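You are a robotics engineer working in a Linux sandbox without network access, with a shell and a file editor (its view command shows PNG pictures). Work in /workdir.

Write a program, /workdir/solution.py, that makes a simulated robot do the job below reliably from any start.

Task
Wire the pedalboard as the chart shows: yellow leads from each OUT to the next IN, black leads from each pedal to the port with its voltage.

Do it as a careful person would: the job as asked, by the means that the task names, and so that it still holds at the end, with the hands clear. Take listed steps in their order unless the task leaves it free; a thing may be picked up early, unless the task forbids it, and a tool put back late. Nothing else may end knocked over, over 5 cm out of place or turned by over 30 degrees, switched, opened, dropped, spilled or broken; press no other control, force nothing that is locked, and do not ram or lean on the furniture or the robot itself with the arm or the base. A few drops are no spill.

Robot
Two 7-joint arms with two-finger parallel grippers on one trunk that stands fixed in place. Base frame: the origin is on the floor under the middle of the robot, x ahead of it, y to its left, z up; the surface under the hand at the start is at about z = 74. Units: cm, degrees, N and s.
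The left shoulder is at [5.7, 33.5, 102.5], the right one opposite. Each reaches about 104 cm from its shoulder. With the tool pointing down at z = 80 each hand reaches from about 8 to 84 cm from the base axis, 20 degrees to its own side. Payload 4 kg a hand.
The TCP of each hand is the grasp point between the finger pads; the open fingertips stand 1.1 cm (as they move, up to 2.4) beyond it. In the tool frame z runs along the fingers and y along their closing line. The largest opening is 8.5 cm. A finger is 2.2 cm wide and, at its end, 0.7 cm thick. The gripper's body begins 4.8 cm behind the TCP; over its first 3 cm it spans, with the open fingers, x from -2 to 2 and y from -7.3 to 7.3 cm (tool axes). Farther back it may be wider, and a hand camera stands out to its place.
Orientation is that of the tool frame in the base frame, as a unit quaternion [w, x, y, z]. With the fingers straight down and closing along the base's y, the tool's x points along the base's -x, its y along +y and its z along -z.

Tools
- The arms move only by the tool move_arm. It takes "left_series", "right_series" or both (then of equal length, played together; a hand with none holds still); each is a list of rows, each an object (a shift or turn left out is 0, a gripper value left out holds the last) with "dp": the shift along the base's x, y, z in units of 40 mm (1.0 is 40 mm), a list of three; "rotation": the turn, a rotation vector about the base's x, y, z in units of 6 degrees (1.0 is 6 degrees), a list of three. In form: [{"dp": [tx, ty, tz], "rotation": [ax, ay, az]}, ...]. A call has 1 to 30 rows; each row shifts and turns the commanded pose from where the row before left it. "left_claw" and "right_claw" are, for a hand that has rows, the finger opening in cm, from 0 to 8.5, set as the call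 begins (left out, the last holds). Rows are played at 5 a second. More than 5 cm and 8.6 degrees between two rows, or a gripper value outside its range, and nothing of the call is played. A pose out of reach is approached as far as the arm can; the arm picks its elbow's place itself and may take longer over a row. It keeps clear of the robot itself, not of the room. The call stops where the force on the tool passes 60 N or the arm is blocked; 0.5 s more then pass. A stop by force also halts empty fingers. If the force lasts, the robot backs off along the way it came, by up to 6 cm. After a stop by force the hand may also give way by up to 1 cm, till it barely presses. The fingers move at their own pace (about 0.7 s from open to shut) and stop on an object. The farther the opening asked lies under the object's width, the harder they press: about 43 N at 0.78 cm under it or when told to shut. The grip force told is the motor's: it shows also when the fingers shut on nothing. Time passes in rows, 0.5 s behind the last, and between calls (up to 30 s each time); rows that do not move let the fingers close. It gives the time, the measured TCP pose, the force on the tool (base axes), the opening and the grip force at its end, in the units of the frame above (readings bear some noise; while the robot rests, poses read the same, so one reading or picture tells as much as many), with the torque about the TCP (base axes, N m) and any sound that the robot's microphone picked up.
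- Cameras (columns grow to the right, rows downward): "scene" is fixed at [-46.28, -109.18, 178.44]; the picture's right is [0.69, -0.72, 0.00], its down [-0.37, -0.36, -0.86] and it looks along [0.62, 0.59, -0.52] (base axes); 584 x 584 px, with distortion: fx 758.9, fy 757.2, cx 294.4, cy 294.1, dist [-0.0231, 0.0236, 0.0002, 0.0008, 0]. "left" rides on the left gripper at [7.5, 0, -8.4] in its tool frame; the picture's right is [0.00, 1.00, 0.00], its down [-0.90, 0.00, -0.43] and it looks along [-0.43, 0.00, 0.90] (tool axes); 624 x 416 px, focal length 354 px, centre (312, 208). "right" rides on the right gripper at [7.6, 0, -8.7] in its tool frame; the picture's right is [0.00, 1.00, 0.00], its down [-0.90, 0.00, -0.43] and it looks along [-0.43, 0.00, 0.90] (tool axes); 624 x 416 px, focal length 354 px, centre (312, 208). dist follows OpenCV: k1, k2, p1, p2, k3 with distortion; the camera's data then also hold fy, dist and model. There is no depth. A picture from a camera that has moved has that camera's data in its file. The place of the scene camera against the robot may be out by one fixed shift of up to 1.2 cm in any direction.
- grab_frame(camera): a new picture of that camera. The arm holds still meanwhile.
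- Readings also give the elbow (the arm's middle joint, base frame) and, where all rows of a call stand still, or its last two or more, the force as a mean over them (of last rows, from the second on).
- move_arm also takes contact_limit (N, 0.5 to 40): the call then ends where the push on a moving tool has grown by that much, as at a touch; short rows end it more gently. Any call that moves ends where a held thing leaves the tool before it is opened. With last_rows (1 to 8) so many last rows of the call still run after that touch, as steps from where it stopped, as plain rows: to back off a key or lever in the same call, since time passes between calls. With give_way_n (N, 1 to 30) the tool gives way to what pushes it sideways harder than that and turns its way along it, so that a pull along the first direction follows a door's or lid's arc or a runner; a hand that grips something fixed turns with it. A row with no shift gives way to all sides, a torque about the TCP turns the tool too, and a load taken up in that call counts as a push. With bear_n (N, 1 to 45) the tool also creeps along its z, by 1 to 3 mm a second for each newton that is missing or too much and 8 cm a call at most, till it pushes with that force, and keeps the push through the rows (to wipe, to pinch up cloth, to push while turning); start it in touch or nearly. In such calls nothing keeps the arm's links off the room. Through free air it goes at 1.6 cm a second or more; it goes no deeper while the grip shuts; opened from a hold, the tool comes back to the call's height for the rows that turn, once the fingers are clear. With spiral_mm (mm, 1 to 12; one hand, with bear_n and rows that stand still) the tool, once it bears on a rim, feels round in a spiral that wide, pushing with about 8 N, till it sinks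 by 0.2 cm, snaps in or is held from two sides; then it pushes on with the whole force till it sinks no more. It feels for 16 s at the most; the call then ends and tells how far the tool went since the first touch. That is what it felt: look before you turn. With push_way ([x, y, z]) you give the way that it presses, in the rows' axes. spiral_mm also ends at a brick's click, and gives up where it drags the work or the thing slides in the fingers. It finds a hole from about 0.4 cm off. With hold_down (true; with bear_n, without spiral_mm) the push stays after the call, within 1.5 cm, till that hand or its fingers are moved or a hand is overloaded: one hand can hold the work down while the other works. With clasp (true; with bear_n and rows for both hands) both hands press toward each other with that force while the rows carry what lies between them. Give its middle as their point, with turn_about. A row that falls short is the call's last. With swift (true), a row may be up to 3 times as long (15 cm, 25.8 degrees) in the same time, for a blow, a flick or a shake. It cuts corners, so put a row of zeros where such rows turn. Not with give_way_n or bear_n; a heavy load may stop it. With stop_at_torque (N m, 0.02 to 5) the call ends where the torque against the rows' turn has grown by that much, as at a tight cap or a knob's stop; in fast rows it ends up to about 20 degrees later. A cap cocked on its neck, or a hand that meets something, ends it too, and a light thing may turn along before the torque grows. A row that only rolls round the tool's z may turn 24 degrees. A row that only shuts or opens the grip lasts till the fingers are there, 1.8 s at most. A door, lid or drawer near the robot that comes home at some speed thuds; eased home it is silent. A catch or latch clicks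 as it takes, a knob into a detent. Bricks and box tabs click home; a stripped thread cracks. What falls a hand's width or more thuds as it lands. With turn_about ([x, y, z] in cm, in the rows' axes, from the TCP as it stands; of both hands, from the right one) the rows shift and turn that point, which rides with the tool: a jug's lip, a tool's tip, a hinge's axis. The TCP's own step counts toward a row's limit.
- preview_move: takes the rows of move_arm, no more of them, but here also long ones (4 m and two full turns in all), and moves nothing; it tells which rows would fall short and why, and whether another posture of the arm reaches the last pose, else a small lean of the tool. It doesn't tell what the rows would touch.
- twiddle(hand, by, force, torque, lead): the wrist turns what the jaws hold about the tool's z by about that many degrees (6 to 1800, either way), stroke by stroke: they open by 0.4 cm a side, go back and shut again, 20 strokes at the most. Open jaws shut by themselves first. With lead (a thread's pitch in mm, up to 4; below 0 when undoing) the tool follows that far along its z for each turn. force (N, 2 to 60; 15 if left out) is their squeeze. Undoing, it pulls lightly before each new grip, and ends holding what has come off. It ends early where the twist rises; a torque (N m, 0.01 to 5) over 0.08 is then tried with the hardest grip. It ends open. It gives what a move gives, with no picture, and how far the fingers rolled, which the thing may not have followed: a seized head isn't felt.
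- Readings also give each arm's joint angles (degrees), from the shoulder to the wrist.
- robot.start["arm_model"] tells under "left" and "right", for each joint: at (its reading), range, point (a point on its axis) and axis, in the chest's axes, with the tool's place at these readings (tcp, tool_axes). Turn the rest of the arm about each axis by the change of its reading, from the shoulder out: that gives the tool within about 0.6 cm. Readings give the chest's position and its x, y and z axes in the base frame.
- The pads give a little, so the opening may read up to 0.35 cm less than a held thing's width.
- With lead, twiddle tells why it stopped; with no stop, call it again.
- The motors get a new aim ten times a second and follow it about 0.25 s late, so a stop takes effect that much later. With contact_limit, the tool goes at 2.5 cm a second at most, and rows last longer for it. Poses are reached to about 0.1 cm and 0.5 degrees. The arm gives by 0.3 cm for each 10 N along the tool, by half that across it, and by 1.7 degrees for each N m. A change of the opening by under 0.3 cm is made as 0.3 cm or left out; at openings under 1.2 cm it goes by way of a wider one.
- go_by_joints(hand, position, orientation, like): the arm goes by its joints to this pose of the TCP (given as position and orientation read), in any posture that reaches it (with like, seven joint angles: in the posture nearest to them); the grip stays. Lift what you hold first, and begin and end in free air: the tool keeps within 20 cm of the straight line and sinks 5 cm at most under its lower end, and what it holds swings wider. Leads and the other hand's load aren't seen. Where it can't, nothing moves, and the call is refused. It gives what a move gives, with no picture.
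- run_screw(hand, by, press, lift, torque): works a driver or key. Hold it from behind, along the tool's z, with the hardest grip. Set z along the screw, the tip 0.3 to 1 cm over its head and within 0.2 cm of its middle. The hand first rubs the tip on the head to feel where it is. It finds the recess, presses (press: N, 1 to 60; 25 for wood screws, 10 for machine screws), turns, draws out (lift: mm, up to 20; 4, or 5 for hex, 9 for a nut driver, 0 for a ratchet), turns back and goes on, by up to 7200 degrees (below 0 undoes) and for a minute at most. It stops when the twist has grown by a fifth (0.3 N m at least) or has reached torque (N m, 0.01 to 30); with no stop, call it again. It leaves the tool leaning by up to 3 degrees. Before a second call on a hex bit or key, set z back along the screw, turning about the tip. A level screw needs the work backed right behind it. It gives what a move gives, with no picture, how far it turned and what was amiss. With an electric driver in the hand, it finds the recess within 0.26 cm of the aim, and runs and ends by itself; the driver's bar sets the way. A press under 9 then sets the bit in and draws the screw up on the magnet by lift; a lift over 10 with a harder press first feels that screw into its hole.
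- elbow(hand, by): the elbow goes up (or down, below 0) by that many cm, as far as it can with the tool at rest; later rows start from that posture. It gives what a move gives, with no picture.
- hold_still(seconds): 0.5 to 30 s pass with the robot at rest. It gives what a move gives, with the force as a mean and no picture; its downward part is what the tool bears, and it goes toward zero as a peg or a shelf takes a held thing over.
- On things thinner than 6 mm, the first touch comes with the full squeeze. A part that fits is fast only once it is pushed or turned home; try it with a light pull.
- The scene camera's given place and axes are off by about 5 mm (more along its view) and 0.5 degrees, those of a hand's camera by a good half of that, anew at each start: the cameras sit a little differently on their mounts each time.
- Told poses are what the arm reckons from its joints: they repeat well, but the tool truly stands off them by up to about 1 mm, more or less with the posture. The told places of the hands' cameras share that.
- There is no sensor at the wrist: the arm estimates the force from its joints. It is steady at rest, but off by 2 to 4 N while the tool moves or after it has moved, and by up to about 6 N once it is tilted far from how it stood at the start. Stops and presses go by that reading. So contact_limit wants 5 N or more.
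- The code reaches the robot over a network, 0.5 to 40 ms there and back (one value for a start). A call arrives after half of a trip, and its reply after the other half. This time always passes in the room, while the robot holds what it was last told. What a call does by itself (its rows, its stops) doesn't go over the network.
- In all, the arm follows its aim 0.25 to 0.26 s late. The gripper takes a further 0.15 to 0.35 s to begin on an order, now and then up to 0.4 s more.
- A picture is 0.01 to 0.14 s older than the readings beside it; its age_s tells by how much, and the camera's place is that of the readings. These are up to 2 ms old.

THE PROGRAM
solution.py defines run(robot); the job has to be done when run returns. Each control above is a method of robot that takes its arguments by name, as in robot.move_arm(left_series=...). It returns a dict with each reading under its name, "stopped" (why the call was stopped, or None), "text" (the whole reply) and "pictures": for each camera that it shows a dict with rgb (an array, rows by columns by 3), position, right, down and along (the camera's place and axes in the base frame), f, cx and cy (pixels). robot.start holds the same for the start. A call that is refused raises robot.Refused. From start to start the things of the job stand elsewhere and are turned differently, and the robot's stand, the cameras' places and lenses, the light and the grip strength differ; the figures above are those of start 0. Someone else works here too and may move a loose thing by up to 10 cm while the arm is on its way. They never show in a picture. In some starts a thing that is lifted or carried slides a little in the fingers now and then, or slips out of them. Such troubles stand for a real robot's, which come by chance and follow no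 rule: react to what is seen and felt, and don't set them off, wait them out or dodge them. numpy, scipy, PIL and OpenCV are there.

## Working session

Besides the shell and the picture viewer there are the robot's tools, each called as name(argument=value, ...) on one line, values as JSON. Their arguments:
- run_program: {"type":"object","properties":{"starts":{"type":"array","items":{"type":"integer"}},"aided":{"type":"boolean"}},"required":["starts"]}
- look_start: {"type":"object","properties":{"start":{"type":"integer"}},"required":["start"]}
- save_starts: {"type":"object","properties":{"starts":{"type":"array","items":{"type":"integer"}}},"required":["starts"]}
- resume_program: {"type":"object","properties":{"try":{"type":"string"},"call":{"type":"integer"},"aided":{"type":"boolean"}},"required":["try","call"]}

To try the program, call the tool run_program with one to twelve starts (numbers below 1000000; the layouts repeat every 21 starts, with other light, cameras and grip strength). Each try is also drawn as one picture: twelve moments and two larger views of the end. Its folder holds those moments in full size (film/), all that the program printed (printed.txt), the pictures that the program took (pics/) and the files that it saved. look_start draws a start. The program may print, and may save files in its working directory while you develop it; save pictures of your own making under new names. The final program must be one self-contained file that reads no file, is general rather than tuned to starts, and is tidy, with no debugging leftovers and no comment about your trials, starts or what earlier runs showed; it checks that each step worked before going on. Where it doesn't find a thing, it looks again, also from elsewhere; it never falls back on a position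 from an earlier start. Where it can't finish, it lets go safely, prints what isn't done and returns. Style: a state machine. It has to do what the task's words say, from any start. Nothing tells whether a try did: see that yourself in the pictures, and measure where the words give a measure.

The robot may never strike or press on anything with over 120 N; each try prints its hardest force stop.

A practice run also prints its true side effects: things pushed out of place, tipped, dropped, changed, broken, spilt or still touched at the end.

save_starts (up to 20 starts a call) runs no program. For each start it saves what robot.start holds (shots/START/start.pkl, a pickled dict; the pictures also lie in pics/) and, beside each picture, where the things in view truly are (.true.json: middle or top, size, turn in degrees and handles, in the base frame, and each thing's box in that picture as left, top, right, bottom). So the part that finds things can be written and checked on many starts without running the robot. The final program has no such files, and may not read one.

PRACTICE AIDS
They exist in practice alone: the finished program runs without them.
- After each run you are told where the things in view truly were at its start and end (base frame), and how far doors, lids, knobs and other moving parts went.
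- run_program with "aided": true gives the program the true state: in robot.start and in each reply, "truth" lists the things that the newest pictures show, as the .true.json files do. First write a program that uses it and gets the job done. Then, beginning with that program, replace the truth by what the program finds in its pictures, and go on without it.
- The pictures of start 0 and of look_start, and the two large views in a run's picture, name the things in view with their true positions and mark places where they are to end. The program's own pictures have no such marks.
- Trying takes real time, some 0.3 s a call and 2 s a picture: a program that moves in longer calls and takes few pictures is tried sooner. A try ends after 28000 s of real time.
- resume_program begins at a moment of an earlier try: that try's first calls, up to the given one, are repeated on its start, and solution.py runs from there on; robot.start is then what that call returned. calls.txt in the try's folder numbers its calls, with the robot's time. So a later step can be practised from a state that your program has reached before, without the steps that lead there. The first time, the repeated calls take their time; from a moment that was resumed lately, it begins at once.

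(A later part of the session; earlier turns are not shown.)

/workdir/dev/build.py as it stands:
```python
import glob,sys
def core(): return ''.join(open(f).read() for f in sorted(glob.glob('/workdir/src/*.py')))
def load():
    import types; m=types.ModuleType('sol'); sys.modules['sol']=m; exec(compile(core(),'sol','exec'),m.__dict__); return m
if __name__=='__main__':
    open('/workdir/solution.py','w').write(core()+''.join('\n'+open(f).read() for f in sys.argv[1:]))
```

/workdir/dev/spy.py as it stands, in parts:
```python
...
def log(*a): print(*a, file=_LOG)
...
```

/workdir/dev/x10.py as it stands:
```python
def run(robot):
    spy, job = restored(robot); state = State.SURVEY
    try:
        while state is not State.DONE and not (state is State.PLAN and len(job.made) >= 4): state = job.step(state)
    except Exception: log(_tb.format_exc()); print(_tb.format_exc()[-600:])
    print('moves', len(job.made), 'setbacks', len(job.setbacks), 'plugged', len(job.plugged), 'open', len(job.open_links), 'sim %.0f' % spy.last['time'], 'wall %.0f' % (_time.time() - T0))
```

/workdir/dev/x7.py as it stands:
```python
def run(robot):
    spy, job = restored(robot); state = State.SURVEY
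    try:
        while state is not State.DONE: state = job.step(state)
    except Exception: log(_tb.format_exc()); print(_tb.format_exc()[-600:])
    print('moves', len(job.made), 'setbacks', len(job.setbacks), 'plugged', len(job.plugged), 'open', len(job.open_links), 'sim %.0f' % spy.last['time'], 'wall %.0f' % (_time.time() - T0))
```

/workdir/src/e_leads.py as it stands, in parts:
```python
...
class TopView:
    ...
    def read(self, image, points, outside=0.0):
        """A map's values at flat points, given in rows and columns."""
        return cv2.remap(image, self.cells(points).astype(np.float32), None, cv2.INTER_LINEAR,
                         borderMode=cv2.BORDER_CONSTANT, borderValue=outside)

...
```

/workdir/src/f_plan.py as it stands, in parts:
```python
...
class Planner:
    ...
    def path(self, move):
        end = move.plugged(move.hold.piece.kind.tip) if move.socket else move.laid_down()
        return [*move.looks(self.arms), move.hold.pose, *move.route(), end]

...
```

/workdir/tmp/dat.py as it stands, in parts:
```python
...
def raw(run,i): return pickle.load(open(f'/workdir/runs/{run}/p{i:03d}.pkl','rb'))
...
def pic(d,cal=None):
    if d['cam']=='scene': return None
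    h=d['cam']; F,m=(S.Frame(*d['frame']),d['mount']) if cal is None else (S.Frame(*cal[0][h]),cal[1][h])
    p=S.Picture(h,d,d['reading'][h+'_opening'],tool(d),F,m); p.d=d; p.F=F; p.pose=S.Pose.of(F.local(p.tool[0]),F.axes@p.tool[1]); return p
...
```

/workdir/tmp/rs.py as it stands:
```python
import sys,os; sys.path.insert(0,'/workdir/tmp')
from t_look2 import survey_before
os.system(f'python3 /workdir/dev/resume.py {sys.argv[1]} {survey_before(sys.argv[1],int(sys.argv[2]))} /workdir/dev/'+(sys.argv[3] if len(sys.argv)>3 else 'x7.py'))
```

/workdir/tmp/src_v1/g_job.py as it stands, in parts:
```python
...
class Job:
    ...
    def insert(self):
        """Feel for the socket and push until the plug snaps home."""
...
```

resume_program(try="runs/029_start25676", call=224)

```text
start 25676: the program ran to its end; ended at 699 s after 170 calls; force stops 0; side effects: pb lead a on the floor; pb lead b on the floor; picture: runs/030_start25676/film.png
truly, at the start (base frame, cm): patch lead middle [60.6, 27.6, 74.4]; patch plug middle [55.5, 44.1, 74.7], turned 16.0 degrees; patch plug middle [66.8, 11.4, 74.7], turned 22.0 degrees; patch lead middle [59.0, 17.3, 74.4]; patch plug middle [61.2, 34.4, 74.7], turned -9.0 degrees; patch plug middle [58.0, -0.1, 74.7], turned -1.0 degrees; patch lead middle [64.9, 18.7, 74.4]; patch plug middle [65.8, 36.0, 74.7], turned -3.0 degrees; patch plug middle [64.0, 1.3, 74.7], turned -3.0 degrees; power lead middle [55.4, -22.4, 74.3]; power plug middle [54.9, -3.8, 74.6], turned 2.0 degrees; power plug middle [55.9, -41.0, 74.6], turned 2.0 degrees; power lead middle [64.9, -34.3, 74.3]; power plug middle [67.5, -15.9, 74.6], turned -8.0 degrees; power plug middle [62.2, -52.7, 74.6], turned -8.0 degrees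; power lead middle [63.6, -26.4, 74.3]
truly, at the end (base frame, cm): patch lead middle [58.6, 23.6, 75.6]; patch plug middle [56.7, 39.9, 74.7], turned -8.0 degrees; patch plug middle [70.2, 14.5, 78.1], turned 90.0 degrees; patch lead middle [57.8, -43.8, 74.5]; patch plug middle [58.9, -26.5, 74.7], turned -5.0 degrees; patch plug middle [57.1, -61.2, 74.7], turned -2.0 degrees; patch lead middle [62.5, -2.2, 77.2]; patch plug middle [70.2, 8.3, 78.1], turned -90.0 degrees; patch plug middle [70.2, -13.1, 78.1], turned 90.0 degrees; power lead middle [40.8, -50.0, 0.3]; power plug middle [47.5, -67.2, 0.6], turned -152.0 degrees; power lead middle [63.8, -37.7, 74.3]; power plug middle [67.0, -19.4, 74.6], turned -10.0 degrees; power plug middle [60.1, -55.9, 74.6], turned -13.0 degrees; power lead middle [59.9, -37.7, 74.3]; power plug middle [63.7, -19.6, 74.5], turned -11.0 degrees
moves 4 setbacks 0 plugged 3 open 5 sim 699 wall 621
```

```bash
cd /workdir && python3 tmp/br.py 030_start25676 | cut -c1-400; python3 tmp/lg.py 030_start25676 8 | cut -c1-170 | head -30;  python3 tmp/sv.py 030_start25676:8,9,10,11; python3 tmp/rs.py 022_start105 35 x10.py
```

```text
== 030_start25676
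7 lY@(-2,9,y0)>H(-7,30,y80) POP ? | 8 rY(-12,-1,y-94)t12>greenIN rock ? | 9 lY(-14,11,y81)t12>blueOUT ? | 10 lY(-14,18,y-104)t12>blueIN ?
MOVE 8 right yellow Plug(-11.66 -1.27 0.70 y-94 p0 m0.98) tilt12 turn0 roll0 -> green IN (-9 -6 y-90) (-9 -6 y-90) (-6 -13 y0) (-6 -13 y0)
#47 t=510.6 l[-28.83 44.33 36.17] [0 5 0] op2.24 F[-1 1 -1] r[-18.53 1.7 15.39] [-94 12 0] op2.24 F[0 0 2]
#49 pic 13 right LOOK
#50 t=514.0 l[-28.76 44.55 36.03] [0 5 0] op2.24 F[0 0 0] r[-11.58 0.36 9.56] [-94 12 0] op2.24 F[1 -1 0]
#52 pic 14 right LOOK
   seen Plug(-11.65 -1.32 0.70 y-94 p0 m0.97)
#53 t=518.1 r[-11.65 -0.66 4.25] [-94 12 0] op2.24 F[2 0 1] {cl: 14.0}
#54 t=520.9 r[-11.57 -0.66 2.64] [-94 12 0] op2.20 F[1 -1 1] {cl: 6.0} STOP stopped in row 11 (right hand): touch
#55 t=521.6 r[-11.57 -0.65 2.64] [-94 12 0] op2.24 F[1 0 0]
#56 t=522.9 r[-11.55 -0.64 2.77] [-94 12 0] op1.40 F[1 0 0]
#57 t=532.9 r[-6.24 -12.67 6.15] [0 12 0] op1.40 F[1 0 1] {cl: 14.0}
#59 pic 15 right AIM
#60 t=534.7 r[-5.69 -12.58 6.09] [0 12 0] op1.40 F[1 0 1]
   slide -0.12
#61 t=537.0 r[-3.66 -12.55 6.11] [0 12 0] op1.40 F[-2 0 3] {cl: 10.0}
#62 t=537.7 r[-3.66 -12.55 6.11] [0 12 0] op1.40 F[-1 1 2]
   depth 1.42
#63 t=539.0 r[-3.25 -12.54 6.12] [0 11 0] op1.40 F[-12 0 5] {cl: 14.0}
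#64 t=539.8 r[-3.26 -12.54 6.1 ] [0 12 0] op1.40 F[0 2 1]
#65 t=541.7 r[-2.61 -12.54 6.14] [1 12 0] op1.40 F[6 2 0] {cl: 22.0} STOP stopped in row 7 (right hand): touch
#66 t=543.8 r[-2.04 -12.49 6.08] [0 11 0] op1.36 F[-15 -2 7] {bear: 18.0}  ['heard: snap']
#67 t=545.3 r[-1.55 -12.49 5.96] [0 10 0] op1.36 F[-29 -4 10] {cl: 22.0}
#68 t=546.0 r[-1.57 -12.5 5.94] [0 11 0] op1.36 F[-16 -1 5]
   depth 3.46
#69 t=546.7 r[-1.6 -12.51 5.91] [0 11 0] op1.36 F[0 2 0]
#70 t=548.0 r[-1.49 -12.62 6.17] [0 12 0] op2.24 F[1 -1 -1]
#71 t=553.9 r[-4.48 -12.57 19.07] [0 12 0] op2.24 F[1 0 1] {cl: 14.0}
#72 t=554.8 l[-28.72 44.49 36.03] [0 5 0] op2.24 F[-1 1 0] r[-3.49 -12.66 18.74] [0 12 0] op2.24 F[0 0 1]
#74 pic 16 right INSPECT
   plugged {} 1
survey call 715
```

View /workdir/tmp/v.png

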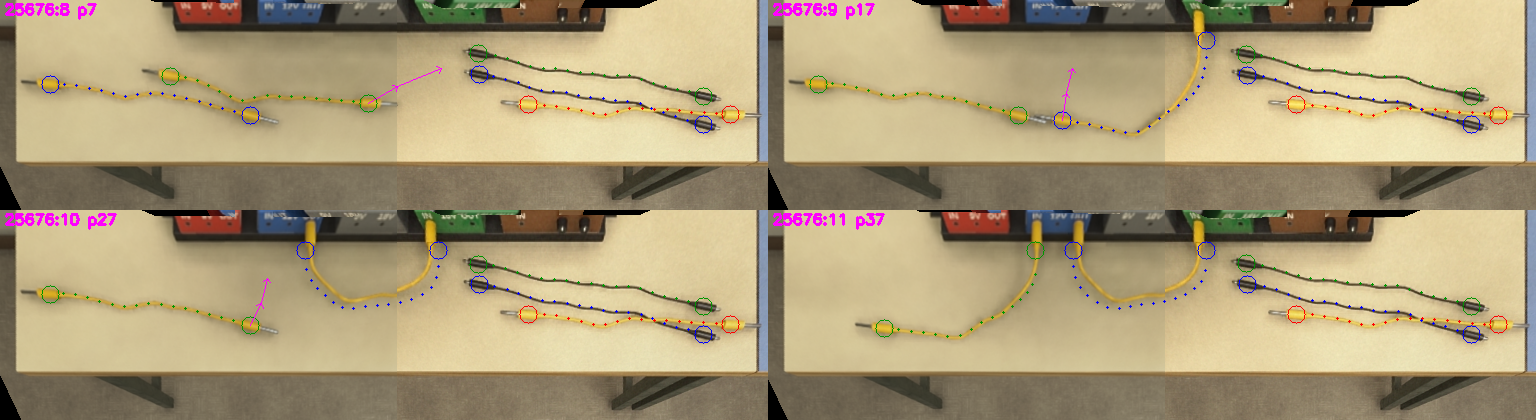

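```bash
cd /workdir && sed -i 's/>= 4)/>= 7)/' dev/x10.py && python3 tmp/rs.py 027_start25676 4 x10.py
```

```text
survey call 118
```

resume_program(try="runs/027_start25676", call=118)

```text
start 25676: the program ran to its end; ended at 550 s after 205 calls; force stops 0; side effects: none; picture: runs/031_start25676/film.png
truly, at the start (base frame, cm): patch lead middle [60.6, 27.6, 74.4]; patch plug middle [55.5, 44.1, 74.7], turned 16.0 degrees; patch plug middle [66.8, 11.4, 74.7], turned 22.0 degrees; patch lead middle [59.0, 17.3, 74.4]; patch plug middle [61.2, 34.4, 74.7], turned -9.0 degrees; patch plug middle [58.0, -0.1, 74.7], turned -1.0 degrees; patch lead middle [64.9, 18.7, 74.4]; patch plug middle [65.8, 36.0, 74.7], turned -3.0 degrees; patch plug middle [64.0, 1.3, 74.7], turned -3.0 degrees; power lead middle [55.4, -22.4, 74.3]; power plug middle [54.9, -3.8, 74.6], turned 2.0 degrees; power plug middle [55.9, -41.0, 74.6], turned 2.0 degrees; power lead middle [64.9, -34.3, 74.3]; power plug middle [67.5, -15.9, 74.6], turned -8.0 degrees; power plug middle [62.2, -52.7, 74.6], turned -8.0 degrees; power lead middle [63.6, -26.4, 74.3]
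truly, at the end (base frame, cm): patch lead middle [58.2, 23.4, 75.6]; patch plug middle [55.6, 39.5, 74.7], turned -5.0 degrees; patch plug middle [70.2, 14.5, 78.1], turned 90.0 degrees; patch lead middle [57.8, -43.8, 74.5]; patch plug middle [58.7, -26.5, 74.7], turned -4.0 degrees; patch plug middle [57.1, -61.2, 74.7], turned -2.0 degrees; patch lead middle [62.4, -2.2, 77.3]; patch plug middle [70.2, 8.3, 78.1], turned -90.0 degrees; patch plug middle [70.2, -13.1, 78.1], turned 90.0 degrees; power lead middle [55.4, -22.4, 74.3]; power plug middle [54.9, -3.8, 74.6], turned 2.0 degrees; power plug middle [55.9, -41.0, 74.6], turned 2.0 degrees; power lead middle [63.8, -37.7, 74.3]; power plug middle [67.0, -19.4, 74.6], turned -10.0 degrees; power plug middle [60.1, -55.9, 74.6], turned -13.0 degrees; power lead middle [59.9, -37.7, 74.3]
moves 7 setbacks 1 plugged 3 open 5 sim 550 wall 852
```

```bash
cd /workdir && python3 tmp/br.py 031_start25676 | cut -c1-500; python3 tmp/sv.py 031_start25676:4,5,6,7,8,9
```

```text
== 031_start25676
4 lY(-19,15,y100)>(-12,42,y92) | 5 lY(-9,2,y86)t12>blueOUT | 6 lY(-12,43,y92)>(-9,50,y90) | 7 rY(-15,-15,y-86)R>(-12,-18,y-94) | 8 rY(-12,-15,y-77)t12>greenIN | 9 lY(-9,17,y-91)t12>blueIN rock rock rock !SEAT | 10 lY@(-3,15,y0)t12>blueIN
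```

View /workdir/tmp/v.png

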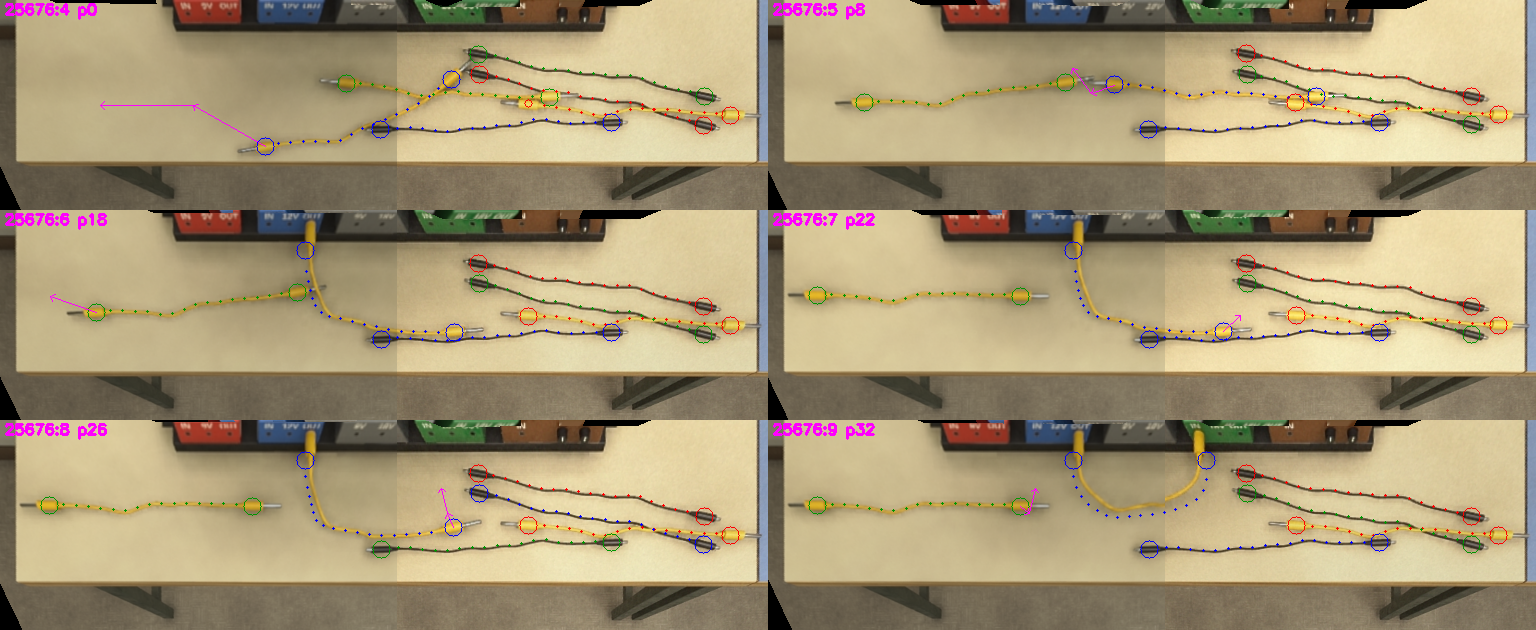

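```bash
cd /workdir && python3 dev/build.py dev/spy.py && rm -rf tmp/src_v10 && cp -r src tmp/src_v10 && df -h /workdir | tail -1
```

```text
/dev/vda        252G   25G   57G  30% /
```

run_program(starts=[31514,42014,33610,35705,37807,39915,44118,46200,48312,50406,52511,54616])

```text
start 31514: the program ran to its end; ended at 1152 s after 673 calls; force stops 0; side effects: none; picture: runs/032_start31514/film.png
truly, at the start (base frame, cm): patch lead middle [60.6, 27.6, 74.4]; patch plug middle [55.5, 44.1, 74.7], turned 16.0 degrees; patch plug middle [66.8, 11.4, 74.7], turned 22.0 degrees; patch lead middle [59.0, 17.3, 74.4]; patch plug middle [61.2, 34.4, 74.7], turned -9.0 degrees; patch plug middle [58.0, -0.1, 74.7], turned -1.0 degrees; patch lead middle [64.9, 18.7, 74.4]; patch plug middle [65.8, 36.0, 74.7], turned -3.0 degrees; patch plug middle [64.0, 1.3, 74.7], turned -3.0 degrees; power lead middle [55.4, -22.4, 74.3]; power plug middle [54.9, -3.8, 74.6], turned 2.0 degrees; power plug middle [55.9, -41.0, 74.6], turned 2.0 degrees; power lead middle [64.9, -34.3, 74.3]; power plug middle [67.5, -15.9, 74.6], turned -8.0 degrees; power plug middle [62.2, -52.7, 74.6], turned -8.0 degrees; power lead middle [63.6, -26.4, 74.3]
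truly, at the end (base frame, cm): patch lead middle [60.4, 18.1, 76.7]; patch plug middle [70.2, 20.3, 78.1], turned -90.0 degrees; patch plug middle [70.2, 14.5, 78.1], turned 90.0 degrees; patch lead middle [60.4, -22.6, 77.0]; patch plug middle [70.2, -19.3, 78.1], turned -90.0 degrees; patch plug middle [70.2, -26.6, 78.1], turned 90.0 degrees; patch lead middle [62.5, -2.3, 77.0]; patch plug middle [70.2, 8.3, 78.1], turned -90.0 degrees; patch plug middle [70.2, -13.1, 78.1], turned 90.0 degrees; power lead middle [60.8, 12.7, 77.0]; power plug middle [69.2, 23.4, 78.0], turned -90.0 degrees; power plug middle [69.2, 1.4, 78.0], turned 90.0 degrees; power lead middle [59.6, -9.0, 76.4]; power plug middle [69.2, -2.4, 78.2], turned -89.0 degrees; power plug middle [69.2, -16.2, 78.1], turned 91.0 degrees; power lead middle [60.0, 2.7, 76.7]
moves 24 setbacks 0 plugged 12 open 0 sim 1152 wall 1615

start 42014: the program ran to its end; ended at 1124 s after 650 calls; force stops 0; side effects: none; picture: runs/032_start42014/film.png
truly, at the start (base frame, cm): patch lead middle [60.6, 27.6, 74.4]; patch plug middle [55.5, 44.1, 74.7], turned 16.0 degrees; patch plug middle [66.8, 11.4, 74.7], turned 22.0 degrees; patch lead middle [59.0, 17.3, 74.4]; patch plug middle [61.2, 34.4, 74.7], turned -9.0 degrees; patch plug middle [58.0, -0.1, 74.7], turned -1.0 degrees; patch lead middle [64.9, 18.7, 74.4]; patch plug middle [65.8, 36.0, 74.7], turned -3.0 degrees; patch plug middle [64.0, 1.3, 74.7], turned -3.0 degrees; power lead middle [55.4, -22.4, 74.3]; power plug middle [54.9, -3.8, 74.6], turned 2.0 degrees; power plug middle [55.9, -41.0, 74.6], turned 2.0 degrees; power lead middle [64.9, -34.3, 74.3]; power plug middle [67.5, -15.9, 74.6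], turned -8.0 degrees; power plug middle [62.2, -52.7, 74.6], turned -8.0 degrees; power lead middle [63.6, -26.4, 74.3]
truly, at the end (base frame, cm): patch lead middle [62.4, -2.3, 77.1]; patch plug middle [70.2, 8.3, 78.1], turned -91.0 degrees; patch plug middle [70.2, -13.1, 78.1], turned 90.0 degrees; patch lead middle [60.4, -22.5, 77.0]; patch plug middle [70.2, -19.3, 78.1], turned -90.0 degrees; patch plug middle [70.2, -26.6, 78.1], turned 90.0 degrees; patch lead middle [60.4, 18.1, 76.6]; patch plug middle [70.2, 20.3, 78.1], turned -90.0 degrees; patch plug middle [70.2, 14.5, 78.1], turned 90.0 degrees; power lead middle [60.8, 12.7, 76.9]; power plug middle [69.2, 23.4, 78.0], turned -90.0 degrees; power plug middle [69.2, 1.4, 78.0], turned 90.0 degrees; power lead middle [59.7, -8.6, 76.5]; power plug middle [69.2, -2.4, 78.1], turned -90.0 degrees; power plug middle [69.2, -16.2, 78.0], turned 90.0 degrees; power lead middle [60.0, 3.0, 76.8]
moves 23 setbacks 3 plugged 12 open 0 sim 1124 wall 1648

start 33610: the program ran to its end; ended at 1268 s after 725 calls; force stops 0; side effects: none; picture: runs/032_start33610/film.png
truly, at the start (base frame, cm): patch lead middle [67.6, 17.7, 74.4]; patch plug middle [67.8, 35.0, 74.7], turned -1.0 degrees; patch plug middle [67.4, 0.3, 74.7], turned -1.0 degrees; patch lead middle [58.8, 17.0, 74.4]; patch plug middle [59.7, 34.4, 74.7], turned -3.0 degrees; patch plug middle [57.9, -0.3, 74.7], turned -3.0 degrees; patch lead middle [62.6, 18.7, 74.4]; patch plug middle [63.2, 36.0, 74.7], turned -2.0 degrees; patch plug middle [61.9, 1.3, 74.7], turned -2.0 degrees; power lead middle [59.6, -35.8, 74.3]; power plug middle [61.9, -17.4, 74.5], turned -4.0 degrees; power plug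 middle [58.6, -54.4, 74.5], turned 2.0 degrees; power lead middle [55.2, -28.4, 74.5]; power plug middle [60.4, -10.6, 74.5], turned -16.0 degrees; power plug middle [51.0, -46.5, 74.5], turned -14.0 degrees; power lead middle [66.1, -32.4, 74.3]
truly, at the end (base frame, cm): patch lead middle [60.4, 18.1, 76.6]; patch plug middle [70.2, 20.3, 78.1], turned -90.0 degrees; patch plug middle [70.2, 14.5, 78.1], turned 90.0 degrees; patch lead middle [60.4, -22.5, 77.1]; patch plug middle [70.2, -19.3, 78.1], turned -90.0 degrees; patch plug middle [70.2, -26.6, 78.1], turned 90.0 degrees; patch lead middle [62.5, -2.3, 77.1]; patch plug middle [70.2, 8.3, 78.1], turned -90.0 degrees; patch plug middle [70.2, -13.1, 78.1], turned 90.0 degrees; power lead middle [60.8, 12.8, 77.0]; power plug middle [69.2, 23.4, 78.0], turned -90.0 degrees; power plug middle [69.2, 1.4, 78.1], turned 90.0 degrees; power lead middle [60.0, 3.1, 76.7]; power plug middle [69.2, 11.4, 78.1], turned -91.0 degrees; power plug middle [69.2, -6.2, 78.1], turned 90.0 degrees; power lead middle [59.6, -9.2, 76.2]
moves 28 setbacks 1 plugged 12 open 0 sim 1268 wall 1743

start 35705: the program ran to its end; ended at 1109 s after 619 calls; force stops 0; side effects: none; picture: runs/032_start35705/film.png
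truly, at the start (base frame, cm): patch lead middle [54.7, 6.9, 74.4]; patch plug middle [54.2, 24.2, 74.7], turned 2.0 degrees; patch plug middle [55.3, -10.5, 74.7], turned 2.0 degrees; patch lead middle [66.0, 14.7, 74.7]; patch plug middle [69.8, 31.5, 74.7], turned 173.0 degrees; patch plug middle [59.5, -1.4, 74.7], turned 151.0 degrees; patch lead middle [62.7, 10.6, 74.7]; patch plug middle [62.4, 28.0, 74.7], turned 180.0 degrees; patch plug middle [65.2, -6.5, 74.7], turned -170.0 degrees; power lead middle [53.8, -41.4, 74.3]; power plug middle [52.3, -22.8, 74.6], turned 5.0 degrees; power plug middle [55.3, -59.9, 74.6], turned 5.0 degrees; power lead middle [59.3, -37.4, 74.3]; power plug middle [59.9, -18.9, 74.6], turned -2.0 degrees; power plug middle [58.6, -56.0, 74.6], turned -2.0 degrees; power lead middle [65.0, -42.0, 74.3]
truly, at the end (base frame, cm): patch lead middle [60.4, 7.7, 76.8]; patch plug middle [70.2, 10.3, 78.1], turned -90.0 degrees; patch plug middle [70.2, 4.5, 78.1], turned 90.0 degrees; patch lead middle [62.5, -12.2, 77.1]; patch plug middle [70.2, -1.7, 78.1], turned -89.0 degrees; patch plug middle [70.2, -23.1, 78.1], turned 90.0 degrees; patch lead middle [60.4, -32.9, 77.3]; patch plug middle [70.2, -29.3, 78.1], turned -88.0 degrees; patch plug middle [70.2, -36.6, 78.1], turned 89.0 degrees; power lead middle [60.8, 2.9, 77.1]; power plug middle [69.2, 13.4, 78.0], turned -90.0 degrees; power plug middle [69.2, -8.6, 78.1], turned 89.0 degrees; power lead middle [60.0, -7.2, 76.7]; power plug middle [69.2, 1.4, 78.0], turned -90.0 degrees; power plug middle [69.2, -16.2, 78.1], turned 90.0 degrees; power lead middle [59.6, -18.9, 76.5]
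moves 23 setbacks 1 plugged 12 open 0 sim 1108 wall 1527

start 37807: the program ran to its end; ended at 905 s after 534 calls; force stops 0; side effects: none; picture: runs/032_start37807/film.png
truly, at the start (base frame, cm): patch lead middle [66.4, 24.6, 74.5]; patch plug middle [68.7, 41.8, 74.7], turned -6.0 degrees; patch plug middle [61.1, 8.3, 74.7], turned -26.0 degrees; patch lead middle [58.6, 11.6, 74.4]; patch plug middle [58.5, 29.0, 74.7], turned 0.0 degrees; patch plug middle [58.8, -5.7, 74.7], turned 1.0 degrees; patch lead middle [65.2, 12.8, 74.5]; patch plug middle [68.6, 29.7, 74.7], turned -15.0 degrees; patch plug middle [64.0, -4.5, 74.7], turned -1.0 degrees; power lead middle [52.5, -24.9, 74.3]; power plug middle [53.0, -6.3, 74.6], turned -2.0 degrees; power plug middle [52.0, -43.5, 74.6], turned -2.0 degrees; power lead middle [58.0, -35.2, 74.3]; power plug middle [59.8, -16.7, 74.6], turned -6.0 degrees; power plug middle [56.1, -53.7, 74.6], turned -6.0 degrees; power lead middle [62.2, -33.6, 74.3]
truly, at the end (base frame, cm): patch lead middle [60.4, 13.1, 76.7]; patch plug middle [70.2, 15.3, 78.1], turned -90.0 degrees; patch plug middle [70.2, 9.5, 78.1], turned 90.0 degrees; patch lead middle [60.4, -27.5, 77.0]; patch plug middle [70.2, -24.3, 78.1], turned -90.0 degrees; patch plug middle [70.2, -31.6, 78.1], turned 90.0 degrees; patch lead middle [62.5, -7.1, 77.0]; patch plug middle [70.2, 3.3, 78.1], turned -90.0 degrees; patch plug middle [70.2, -18.1, 78.1], turned 90.0 degrees; power lead middle [60.8, 7.7, 77.0]; power plug middle [69.2, 18.4, 78.1], turned -90.0 degrees; power plug middle [69.2, -3.6, 78.1], turned 90.0 degrees; power lead middle [60.0, -2.0, 76.6]; power plug middle [69.2, 6.4, 78.1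], turned -90.0 degrees; power plug middle [69.2, -11.2, 78.0], turned 90.0 degrees; power lead middle [59.6, -14.6, 76.4]
moves 19 setbacks 0 plugged 12 open 0 sim 905 wall 1260

start 39915: the program ran to its end; ended at 1133 s after 639 calls; force stops 0; side effects: none; picture: runs/032_start39915/film.png
truly, at the start (base frame, cm): patch lead middle [68.5, 12.3, 74.4]; patch plug middle [66.9, 29.5, 74.7], turned 4.0 degrees; patch plug middle [70.0, -5.0, 74.7], turned 3.0 degrees; patch lead middle [57.0, 6.0, 74.4]; patch plug middle [54.3, 23.1, 74.7], turned 9.0 degrees; patch plug middle [59.7, -11.2, 74.7], turned 9.0 degrees; patch lead middle [66.3, 1.5, 74.4]; patch plug middle [69.1, 18.6, 74.7], turned -12.0 degrees; patch plug middle [64.3, -15.8, 74.7], turned -5.0 degrees; power lead middle [57.8, -50.4, 74.3]; power plug middle [56.8, -31.8, 74.6], turned 3.0 degrees; power plug middle [58.7, -68.9, 74.6], turned 3.0 degrees; power lead middle [58.6, -39.9, 74.3]; power plug middle [57.2, -21.4, 74.6], turned 4.0 degrees; power plug middle [60.0, -58.4, 74.6], turned 4.0 degrees; power lead middle [66.1, -33.5, 74.3]
truly, at the end (base frame, cm): patch lead middle [62.4, -17.3, 77.1]; patch plug middle [70.2, -6.7, 78.1], turned -90.0 degrees; patch plug middle [70.2, -28.1, 78.1], turned 89.0 degrees; patch lead middle [60.4, 3.0, 76.6]; patch plug middle [70.2, 5.3, 78.1], turned -90.0 degrees; patch plug middle [70.2, -0.5, 78.1], turned 90.0 degrees; patch lead middle [60.4, -37.5, 77.0]; patch plug middle [70.2, -34.3, 78.1], turned -90.0 degrees; patch plug middle [70.2, -41.6, 78.1], turned 90.0 degrees; power lead middle [59.6, -23.8, 76.6]; power plug middle [69.2, -17.4, 78.1], turned -90.0 degrees; power plug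 middle [69.2, -31.2, 78.1], turned 90.0 degrees; power lead middle [60.8, -2.3, 77.0]; power plug middle [69.2, 8.4, 78.1], turned -91.0 degrees; power plug middle [69.2, -13.6, 78.1], turned 89.0 degrees; power lead middle [60.0, -12.2, 76.8]
moves 22 setbacks 1 plugged 12 open 0 sim 1133 wall 1570

start 44118: the program ran to its end; ended at 1152 s after 660 calls; force stops 0; side effects: none; picture: runs/032_start44118/film.png
truly, at the start (base frame, cm): patch lead middle [66.4, 20.2, 74.7]; patch plug middle [63.3, 37.3, 74.7], turned -169.0 degrees; patch plug middle [69.2, 3.1, 74.7], turned -172.0 degrees; patch lead middle [64.3, 20.3, 74.6]; patch plug middle [69.0, 37.0, 74.7], turned -10.0 degrees; patch plug middle [57.1, 4.5, 74.7], turned -27.0 degrees; patch lead middle [61.0, 16.2, 74.4]; patch plug middle [58.2, 33.3, 74.7], turned 5.0 degrees; patch plug middle [64.5, -0.8, 74.7], turned 11.0 degrees; power lead middle [55.1, -24.9, 74.3]; power plug middle [54.1, -6.4, 74.6], turned 3.0 degrees; power plug middle [56.1, -43.5, 74.6], turned 3.0 degrees; power lead middle [59.4, -29.1, 74.3]; power plug middle [58.7, -10.5, 74.6], turned 2.0 degrees; power plug middle [60.1, -47.6, 74.6], turned 2.0 degrees; power lead middle [65.2, -38.5, 74.3]
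truly, at the end (base frame, cm): patch lead middle [60.3, -28.3, 77.5]; patch plug middle [70.2, -24.3, 78.1], turned 89.0 degrees; patch plug middle [70.2, -31.6, 78.1], turned -88.0 degrees; patch lead middle [60.4, 13.1, 76.7]; patch plug middle [70.2, 15.3, 78.1], turned -90.0 degrees; patch plug middle [70.2, 9.5, 78.1], turned 90.0 degrees; patch lead middle [62.4, -7.3, 77.0]; patch plug middle [70.2, 3.3, 78.1], turned -90.0 degrees; patch plug middle [70.2, -18.1, 78.1], turned 90.0 degrees; power lead middle [60.8, 7.7, 77.1]; power plug middle [69.2, 18.4, 78.1], turned -90.0 degrees; power plug middle [69.2, -3.6, 78.1], turned 90.0 degrees; power lead middle [60.0, -2.1, 76.7]; power plug middle [69.2, 6.4, 78.0], turned -87.0 degrees; power plug middle [69.2, -11.2, 78.0], turned 88.0 degrees; power lead middle [59.7, -14.1, 76.2]
moves 25 setbacks 2 plugged 12 open 0 sim 1152 wall 1565

start 46200: the program ran to its end; ended at 1313 s after 716 calls; force stops 0; side effects: none; picture: runs/032_start46200/film.png
truly, at the start (base frame, cm): patch lead middle [53.7, 21.0, 74.4]; patch plug middle [55.0, 38.3, 74.7], turned -4.0 degrees; patch plug middle [52.5, 3.7, 74.7], turned -4.0 degrees; patch lead middle [68.0, 26.3, 74.4]; patch plug middle [68.9, 43.6, 74.7], turned -3.0 degrees; patch plug middle [67.1, 8.9, 74.7], turned -3.0 degrees; patch lead middle [63.7, 23.3, 74.4]; patch plug middle [64.8, 40.6, 74.7], turned -4.0 degrees; patch plug middle [62.6, 6.0, 74.7], turned -4.0 degrees; power lead middle [67.6, -20.1, 74.3]; power plug middle [66.8, -1.7, 74.5], turned 0.0 degrees; power plug middle [65.9, -38.2, 74.6], turned -19.0 degrees; power lead middle [68.5, -35.3, 74.3]; power plug middle [68.8, -16.8, 74.6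], turned 1.0 degrees; power plug middle [68.2, -53.9, 74.5], turned -1.0 degrees; power lead middle [62.8, -23.7, 74.3]
truly, at the end (base frame, cm): patch lead middle [60.4, 18.1, 76.7]; patch plug middle [70.2, 20.3, 78.1], turned -90.0 degrees; patch plug middle [70.2, 14.5, 78.1], turned 90.0 degrees; patch lead middle [60.4, -22.5, 77.0]; patch plug middle [70.2, -19.3, 78.1], turned -90.0 degrees; patch plug middle [70.2, -26.6, 78.1], turned 90.0 degrees; patch lead middle [62.5, -2.3, 77.0]; patch plug middle [70.2, 8.3, 78.1], turned -90.0 degrees; patch plug middle [70.2, -13.1, 78.1], turned 90.0 degrees; power lead middle [59.6, -9.4, 76.4]; power plug middle [69.2, -2.4, 78.1], turned -90.0 degrees; power plug middle [69.2, -16.2, 78.1], turned 90.0 degrees; power lead middle [60.3, 2.4, 76.8]; power plug middle [69.2, 11.4, 78.1], turned -88.0 degrees; power plug middle [69.2, -6.2, 78.1], turned 89.0 degrees; power lead middle [60.8, 12.7, 77.1]
moves 23 setbacks 0 plugged 12 open 0 sim 1313 wall 1955

start 48312: the program ran to its end; ended at 1064 s after 619 calls; force stops 0; side effects: none; picture: runs/032_start48312/film.png
truly, at the start (base frame, cm): patch lead middle [52.7, 15.1, 74.4]; patch plug middle [52.2, 32.4, 74.7], turned 2.0 degrees; patch plug middle [53.2, -2.2, 74.7], turned 2.0 degrees; patch lead middle [69.2, 19.4, 74.4]; patch plug middle [71.1, 36.6, 74.7], turned -6.0 degrees; patch plug middle [67.3, 2.1, 74.7], turned -6.0 degrees; patch lead middle [63.9, 12.2, 74.4]; patch plug middle [66.2, 29.4, 74.7], turned -8.0 degrees; patch plug middle [61.6, -5.0, 74.7], turned -8.0 degrees; power lead middle [54.5, -31.7, 74.3]; power plug middle [54.7, -13.2, 74.6], turned 0.0 degrees; power plug middle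 [54.4, -50.3, 74.6], turned 0.0 degrees; power lead middle [63.7, -34.4, 74.3]; power plug middle [67.2, -16.2, 74.5], turned -1.0 degrees; power plug middle [59.5, -52.5, 74.5], turned -3.0 degrees; power lead middle [62.7, -31.7, 74.3]
truly, at the end (base frame, cm): patch lead middle [60.4, 13.1, 76.6]; patch plug middle [70.2, 15.3, 78.1], turned -90.0 degrees; patch plug middle [70.2, 9.5, 78.1], turned 90.0 degrees; patch lead middle [60.4, -27.6, 77.0]; patch plug middle [70.2, -24.3, 78.1], turned -90.0 degrees; patch plug middle [70.2, -31.6, 78.1], turned 90.0 degrees; patch lead middle [62.8, -7.2, 76.8]; patch plug middle [70.2, 3.3, 78.1], turned -90.0 degrees; patch plug middle [70.2, -18.1, 78.1], turned 90.0 degrees; power lead middle [60.8, 7.8, 76.9]; power plug middle [69.2, 18.4, 78.0], turned -90.0 degrees; power plug middle [69.2, -3.6, 78.1], turned 90.0 degrees; power lead middle [59.7, -14.2, 76.2]; power plug middle [69.2, -7.4, 78.1], turned -90.0 degrees; power plug middle [69.2, -21.2, 78.1], turned 89.0 degrees; power lead middle [60.1, -2.6, 76.2]
moves 22 setbacks 0 plugged 12 open 0 sim 1064 wall 1557

start 50406: the program ran to its end; ended at 1792 s after 933 calls; force stops 0; side effects: none; picture: runs/032_start50406/film.png
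truly, at the start (base frame, cm): patch lead middle [26.6, 51.4, 74.4]; patch plug middle [14.7, 64.0, 74.7], turned 43.0 degrees; patch plug middle [38.5, 38.8, 74.7], turned 43.0 degrees; patch lead middle [33.6, 50.6, 74.4]; patch plug middle [21.5, 63.0, 74.7], turned 44.0 degrees; patch plug middle [45.8, 38.2, 74.7], turned 44.0 degrees; patch lead middle [37.0, 59.1, 74.4]; patch plug middle [24.4, 71.1, 74.7], turned 46.0 degrees; patch plug middle [49.5, 47.1, 74.7], turned 46.0 degrees; power lead middle [73.2, 17.9, 74.3]; power plug middle [60.3, 31.3, 74.6], turned 44.0 degrees; power plug middle [86.0, 4.5, 74.6], turned 44.0 degrees; power lead middle [57.9, 18.5, 74.3]; power plug middle [46.4, 33.1, 74.6], turned 39.0 degrees; power plug middle [69.9, 4.3, 74.6], turned 44.0 degrees; power lead middle [60.5, 16.6, 74.4]
truly, at the end (base frame, cm): patch lead middle [33.5, 52.0, 76.6]; patch plug middle [38.9, 60.5, 78.1], turned -45.0 degrees; patch plug middle [43.0, 56.4, 78.1], turned 135.0 degrees; patch lead middle [49.4, 38.9, 77.1]; patch plug middle [47.4, 52.0, 78.1], turned -45.0 degrees; patch plug middle [62.5, 36.9, 78.1], turned 134.0 degrees; patch lead middle [63.3, 22.6, 77.7]; patch plug middle [66.9, 32.5, 78.1], turned 135.0 degrees; patch plug middle [72.0, 27.3, 78.1], turned -45.0 degrees; power lead middle [43.9, 41.0, 76.7]; power plug middle [44.4, 53.4, 78.0], turned -45.0 degrees; power plug middle [56.9, 41.0, 78.1], turned 135.0 degrees; power lead middle [37.6, 48.4, 77.0]; power plug middle [36.0, 61.9, 78.1], turned -45.0 degrees; power plug middle [51.5, 46.4, 78.1], turned 135.0 degrees; power lead middle [52.1, 32.2, 76.5]
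moves 35 setbacks 10 plugged 12 open 0 sim 1792 wall 2456

start 52511: the program ran to its end; ended at 1184 s after 691 calls; force stops 0; side effects: none; picture: runs/032_start52511/film.png
truly, at the start (base frame, cm): patch lead middle [67.2, 19.5, 74.4]; patch plug middle [67.2, 36.9, 74.7], turned 1.0 degrees; patch plug middle [66.9, 2.1, 74.7], turned 0.0 degrees; patch lead middle [58.4, 26.5, 74.4]; patch plug middle [58.9, 43.8, 74.7], turned -2.0 degrees; patch plug middle [58.0, 9.2, 74.7], turned -2.0 degrees; patch lead middle [65.1, 29.1, 74.4]; patch plug middle [64.5, 46.4, 74.7], turned 2.0 degrees; patch plug middle [65.9, 11.7, 74.7], turned 4.0 degrees; power lead middle [54.5, -22.7, 74.3]; power plug middle [53.1, -4.2, 74.6], turned 4.0 degrees; power plug middle [55.9, -41.2, 74.6], turned 4.0 degrees; power lead middle [63.3, -11.5, 74.3]; power plug middle [61.4, 7.0, 74.6], turned 7.0 degrees; power plug middle [65.5, -29.9, 74.6], turned 8.0 degrees; power lead middle [67.7, -26.2, 74.3]
truly, at the end (base frame, cm): patch lead middle [60.4, -17.5, 77.0]; patch plug middle [70.2, -14.3, 78.1], turned -90.0 degrees; patch plug middle [70.2, -21.6, 78.1], turned 90.0 degrees; patch lead middle [62.5, 2.7, 77.1]; patch plug middle [70.2, 13.3, 78.1], turned -90.0 degrees; patch plug middle [70.2, -8.1, 78.1], turned 90.0 degrees; patch lead middle [60.5, 23.3, 76.7]; patch plug middle [70.2, 25.3, 78.1], turned -90.0 degrees; patch plug middle [70.2, 19.5, 78.1], turned 90.0 degrees; power lead middle [60.8, 17.7, 77.1]; power plug middle [69.2, 28.4, 78.1], turned -90.0 degrees; power plug middle [69.2, 6.4, 78.1], turned 90.0 degrees; power lead middle [60.0, 8.1, 76.7]; power plug middle [69.2, 16.4, 78.1], turned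 -90.0 degrees; power plug middle [69.2, -1.2, 78.1], turned 90.0 degrees; power lead middle [59.6, -4.0, 76.4]
moves 27 setbacks 4 plugged 12 open 0 sim 1184 wall 1707

start 54616: the program ran to its end; ended at 1339 s after 735 calls; force stops 0; side effects: none; picture: runs/032_start54616/film.png
truly, at the start (base frame, cm): patch lead middle [67.9, 23.8, 74.4]; patch plug middle [67.4, 41.1, 74.7], turned -1.0 degrees; patch plug middle [69.8, 6.5, 74.7], turned 8.0 degrees; patch lead middle [57.5, 12.3, 74.4]; patch plug middle [57.2, 29.7, 74.7], turned 1.0 degrees; patch plug middle [58.0, -5.0, 74.7], turned 1.0 degrees; patch lead middle [65.5, 9.0, 74.4]; patch plug middle [64.4, 26.3, 74.7], turned 4.0 degrees; patch plug middle [66.9, -8.3, 74.7], turned 5.0 degrees; power lead middle [64.9, -43.3, 74.4]; power plug middle [65.8, -24.8, 74.5], turned -2.0 degrees; power lead middle [60.0, -31.3, 74.3]; power plug middle [59.3, -12.7, 74.6], turned 2.0 degrees; power plug middle [60.6, -49.8, 74.6], turned 2.0 degrees; power lead middle [63.7, -35.0, 74.3]; power plug middle [62.8, -16.6, 74.6], turned -5.0 degrees
truly, at the end (base frame, cm): patch lead middle [60.3, 12.2, 77.3]; patch plug middle [70.2, 15.3, 78.1], turned 89.0 degrees; patch plug middle [70.2, 9.5, 78.1], turned -89.0 degrees; patch lead middle [62.5, -7.3, 77.1]; patch plug middle [70.2, 3.3, 78.1], turned -90.0 degrees; patch plug middle [70.2, -18.1, 78.1], turned 89.0 degrees; patch lead middle [60.4, -27.5, 77.0]; patch plug middle [70.2, -24.3, 78.1], turned -90.0 degrees; patch plug middle [70.2, -31.6, 78.1], turned 90.0 degrees; power lead middle [60.3, -2.9, 77.0]; power plug middle [69.2, 6.4, 78.1], turned -84.0 degrees; power plug middle [69.2,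 -11.2, 78.1], turned -134.0 degrees; power lead middle [60.8, 7.7, 77.5]; power plug middle [69.2, 18.4, 78.2], turned -90.0 degrees; power plug middle [69.2, -3.6, 78.1], turned 90.0 degrees; power lead middle [60.0, -14.3, 76.1]
moves 27 setbacks 5 plugged 12 open 0 sim 1339 wall 1868
```

```bash
cd /workdir && python3 tmp/br.py 032_start50406 032_start54616 | cut -c1-1800; ls runs/032_start54616/film | tail -4
```

```text
== 032_start50406
1 lB(-7,-40,y-91)t-44T>(-13,-42,y-101) | 2 lYc(-3,46,y-91)>(-8,41,y-91) | 3 lYc(-6,30,y-71)>(-11,23,y-71) | 4 lY(-11,14,y-91)t12>greenIN rock rock rock !SEAT | 5 lY@(-3,-0,y0)t12>greenIN | 6 lYc(-7,15,y-73)t24>(-10,-35,y-91) | 7 lBc(-19,1,y100)>(-11,1,y84) | 8 lB(-14,-31,y-93)t-34T>(-18,-42,y-100) | 9 lY(-15,46,y89)>(-9,57,y76) | 10 lY(-9,57,y77)>(-7,63,y73) | 11 lY(-18,21,y85)t12>blueOUT rock | 12 lY(-17,32,y-108)t12>blueIN rock rock rock !SEAT | 13 lY@(-3,28,y0)t12>blueIN | 14 lY(-14,52,y79)t12>redOUT rock | 15 lB(-15,9,y82)t12>red9V | 16 lB(-16,8,y-89)t12>grey9V | 17 lB(-7,-6,y82)t12>blue12V | 18 lB(-11,-5,y-79)t12>grey12V !WITHDRAW | 19 lB(-7,-6,y-72)t12>grey12V !WITHDRAW | 20 lB(-7,-6,y-71)t6>grey12V !WITHDRAW | 21 lB(-16,-1,y-84)t20>grey12V spi | 22 lYc(-12,-16,y104)>(-9,-14,y109) | 23 lYc(-10,-32,y-56)t24>(-9,-35,y-88) !LOOK | 24 lYc(-9,-26,y-104)t12>(-14,-29,y-104) | 25 lB(-15,-6,y88)t12>grey18V | 26 lB(-17,-18,y-95)t12>green18V !WITHDRAW | 27 lB(-16,-19,y-98)t20>green18V !WITHDRAW | 28 lB(-9,-19,y-80)t6>green18V | 29 lY(-11,-12,y80)t20>greenOUT !LOOK | 30 lY(-11,-12,y81)t20>greenOUT !LOOK | 31 lYc(-11,-17,y83)>(-10,-14,y95) | 32 lY(-10,-9,y87)t20>greenOUT rock | 33 lY(-16,-21,y-37)t20>brownIN spi
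== 032_start54616
1 rB(-10,-43,y-88)>(-15,-56,y-95) | 2 rB(-4,-47,y-78)t-12>(-10,-54,y-94) | 3 rY(-4,-1,y-84)R>(-12,-59,y-92) | 4 rY(-13,2,y-89)t12>greenIN !CARRY | 5 rY(-13,2,y-87)t20>greenIN rock | 6 lY(-3,46,y89)>(-9,51,y102) | 7 lY(-17,12,y92)t12>blueOUT | 8 lYc(-4,31,y-78)>(-9,30,y-78) | 9 lY(-6,18,y-73)t12>blueIN | 10 lY(-17,39,y93)t12>redOUT | 11 rB(-7,-18,y93)>(-12,10,y94) !LOOK | 12 lB(-12,-20,y81)t-34>(-16,-0,y92) | 13 lB(-16,0,y90)t12>red9V | 14 rB(-15,-4,y-89)t12>grey9V !WITHDRAW | 15 lB(-14,-5,y-94)t12>grey9V | 16 rB(-7,-55,y-93)>H(-15,-56,y-90) | 17 rB(-15,-19,y85)t20>blue12V | 18 rB(-17,-15,y-125)t12>grey12V | 19 rB(-7,-21,y27)t12>grey18V !WITHDRAW | 20 rB(-18,-2,y100)t20>grey18V | 21 rB(-7,-31,y-80)t12>green18V !WITHDRAW | 22 rBc(-9,-15,y4)>(-14,-25,y-100) | 23 rB(-14,-31,y-98)t20>green18V | 24 rY(-11,-26,y87)t20>greenOUT rock | 25 rY(-16,-41,y-90)t20>brownIN
08_868s.png
09_1021s.png
10_1193s.png
11_1339s.png
```

View /workdir/runs/032_start54616/film.png

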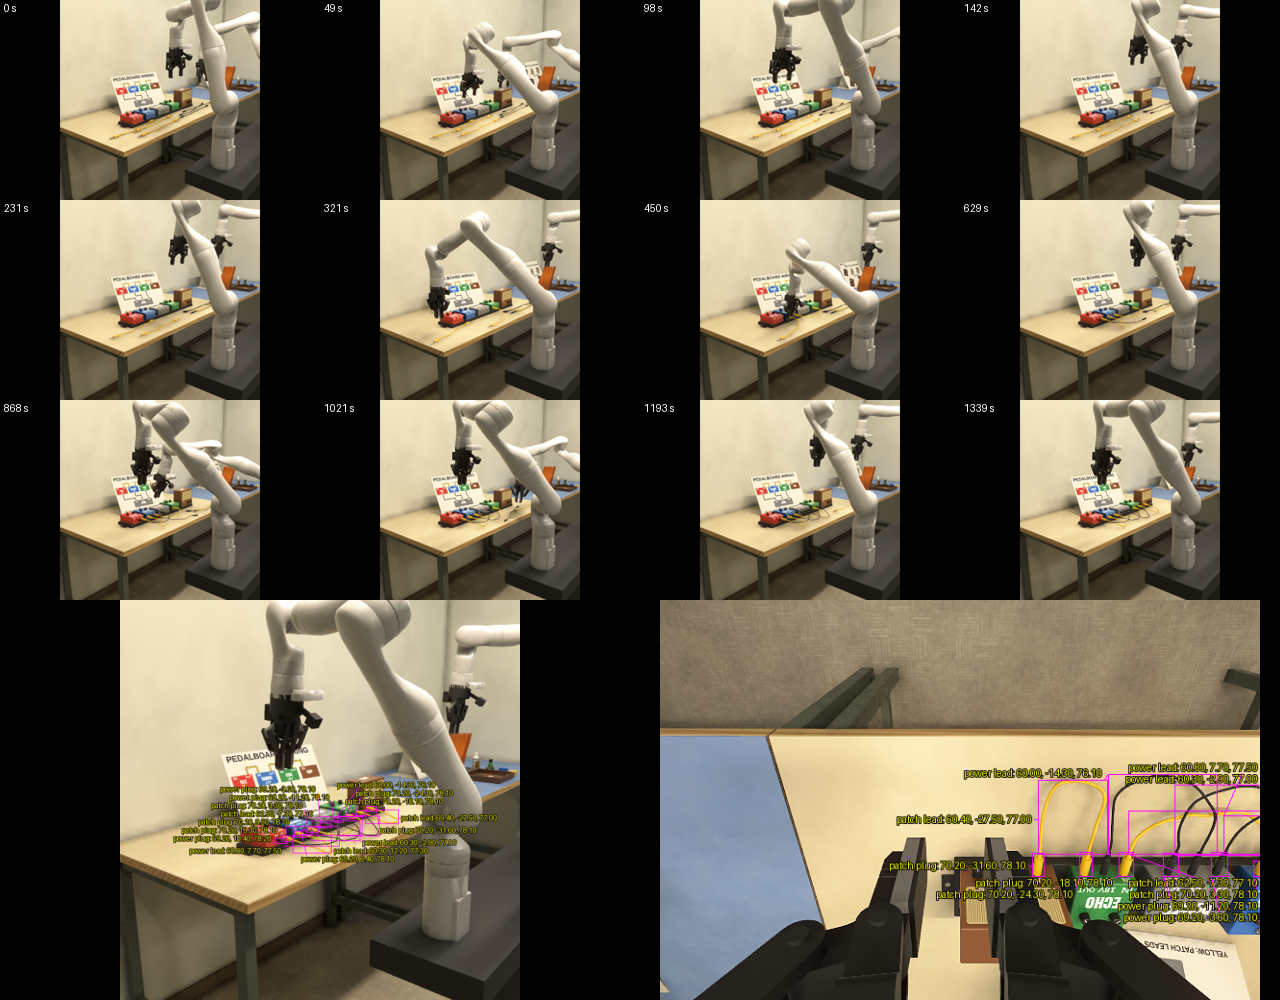

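```bash
cd /workdir && grep -n "INSPECT" runs/032_start54616/log.txt | grep pic | tail -12 | cut -c1-60 | tr '\n' ';'; python3 - <<'E'
import sys,re; sys.path.insert(0,'/workdir/tmp')
from dat import *
run='032_start54616'
idx=[int(x) for x in re.findall(r'pic (\d+) \w+ INSPECT',open(f'runs/{run}/log.txt').read())][-12:]
ims=[np.ascontiguousarray(pic(raw(run,i)).rgb[::-1,::-1,::-1]).astype(np.uint8) for i in (idx[2],idx[5],idx[7],idx[10])]
cv2.imwrite('tmp/v.png',np.vstack([np.hstack(ims[:2]),np.hstack(ims[2:])]))
E
```

```text
964:   #696 pic 153 left INSPECT ;968:   #699 pic 154 left INSPECT ;972:   #702 pic 155 left INSPECT ;976:   #705 pic 156 left INSPECT ;980:   #708 pic 157 left INSPECT ;984:   #711 pic 158 left INSPECT ;988:   #714 pic 159 left INSPECT ;992:   #717 pic 160 right INSPECT ;996:   #720 pic 161 right INSPECT ;1000:   #723 pic 162 right INSPECT ;1004:   #726 pic 163 right INSPECT ;1008:   #729 pic 164 right INSPECT ;
```

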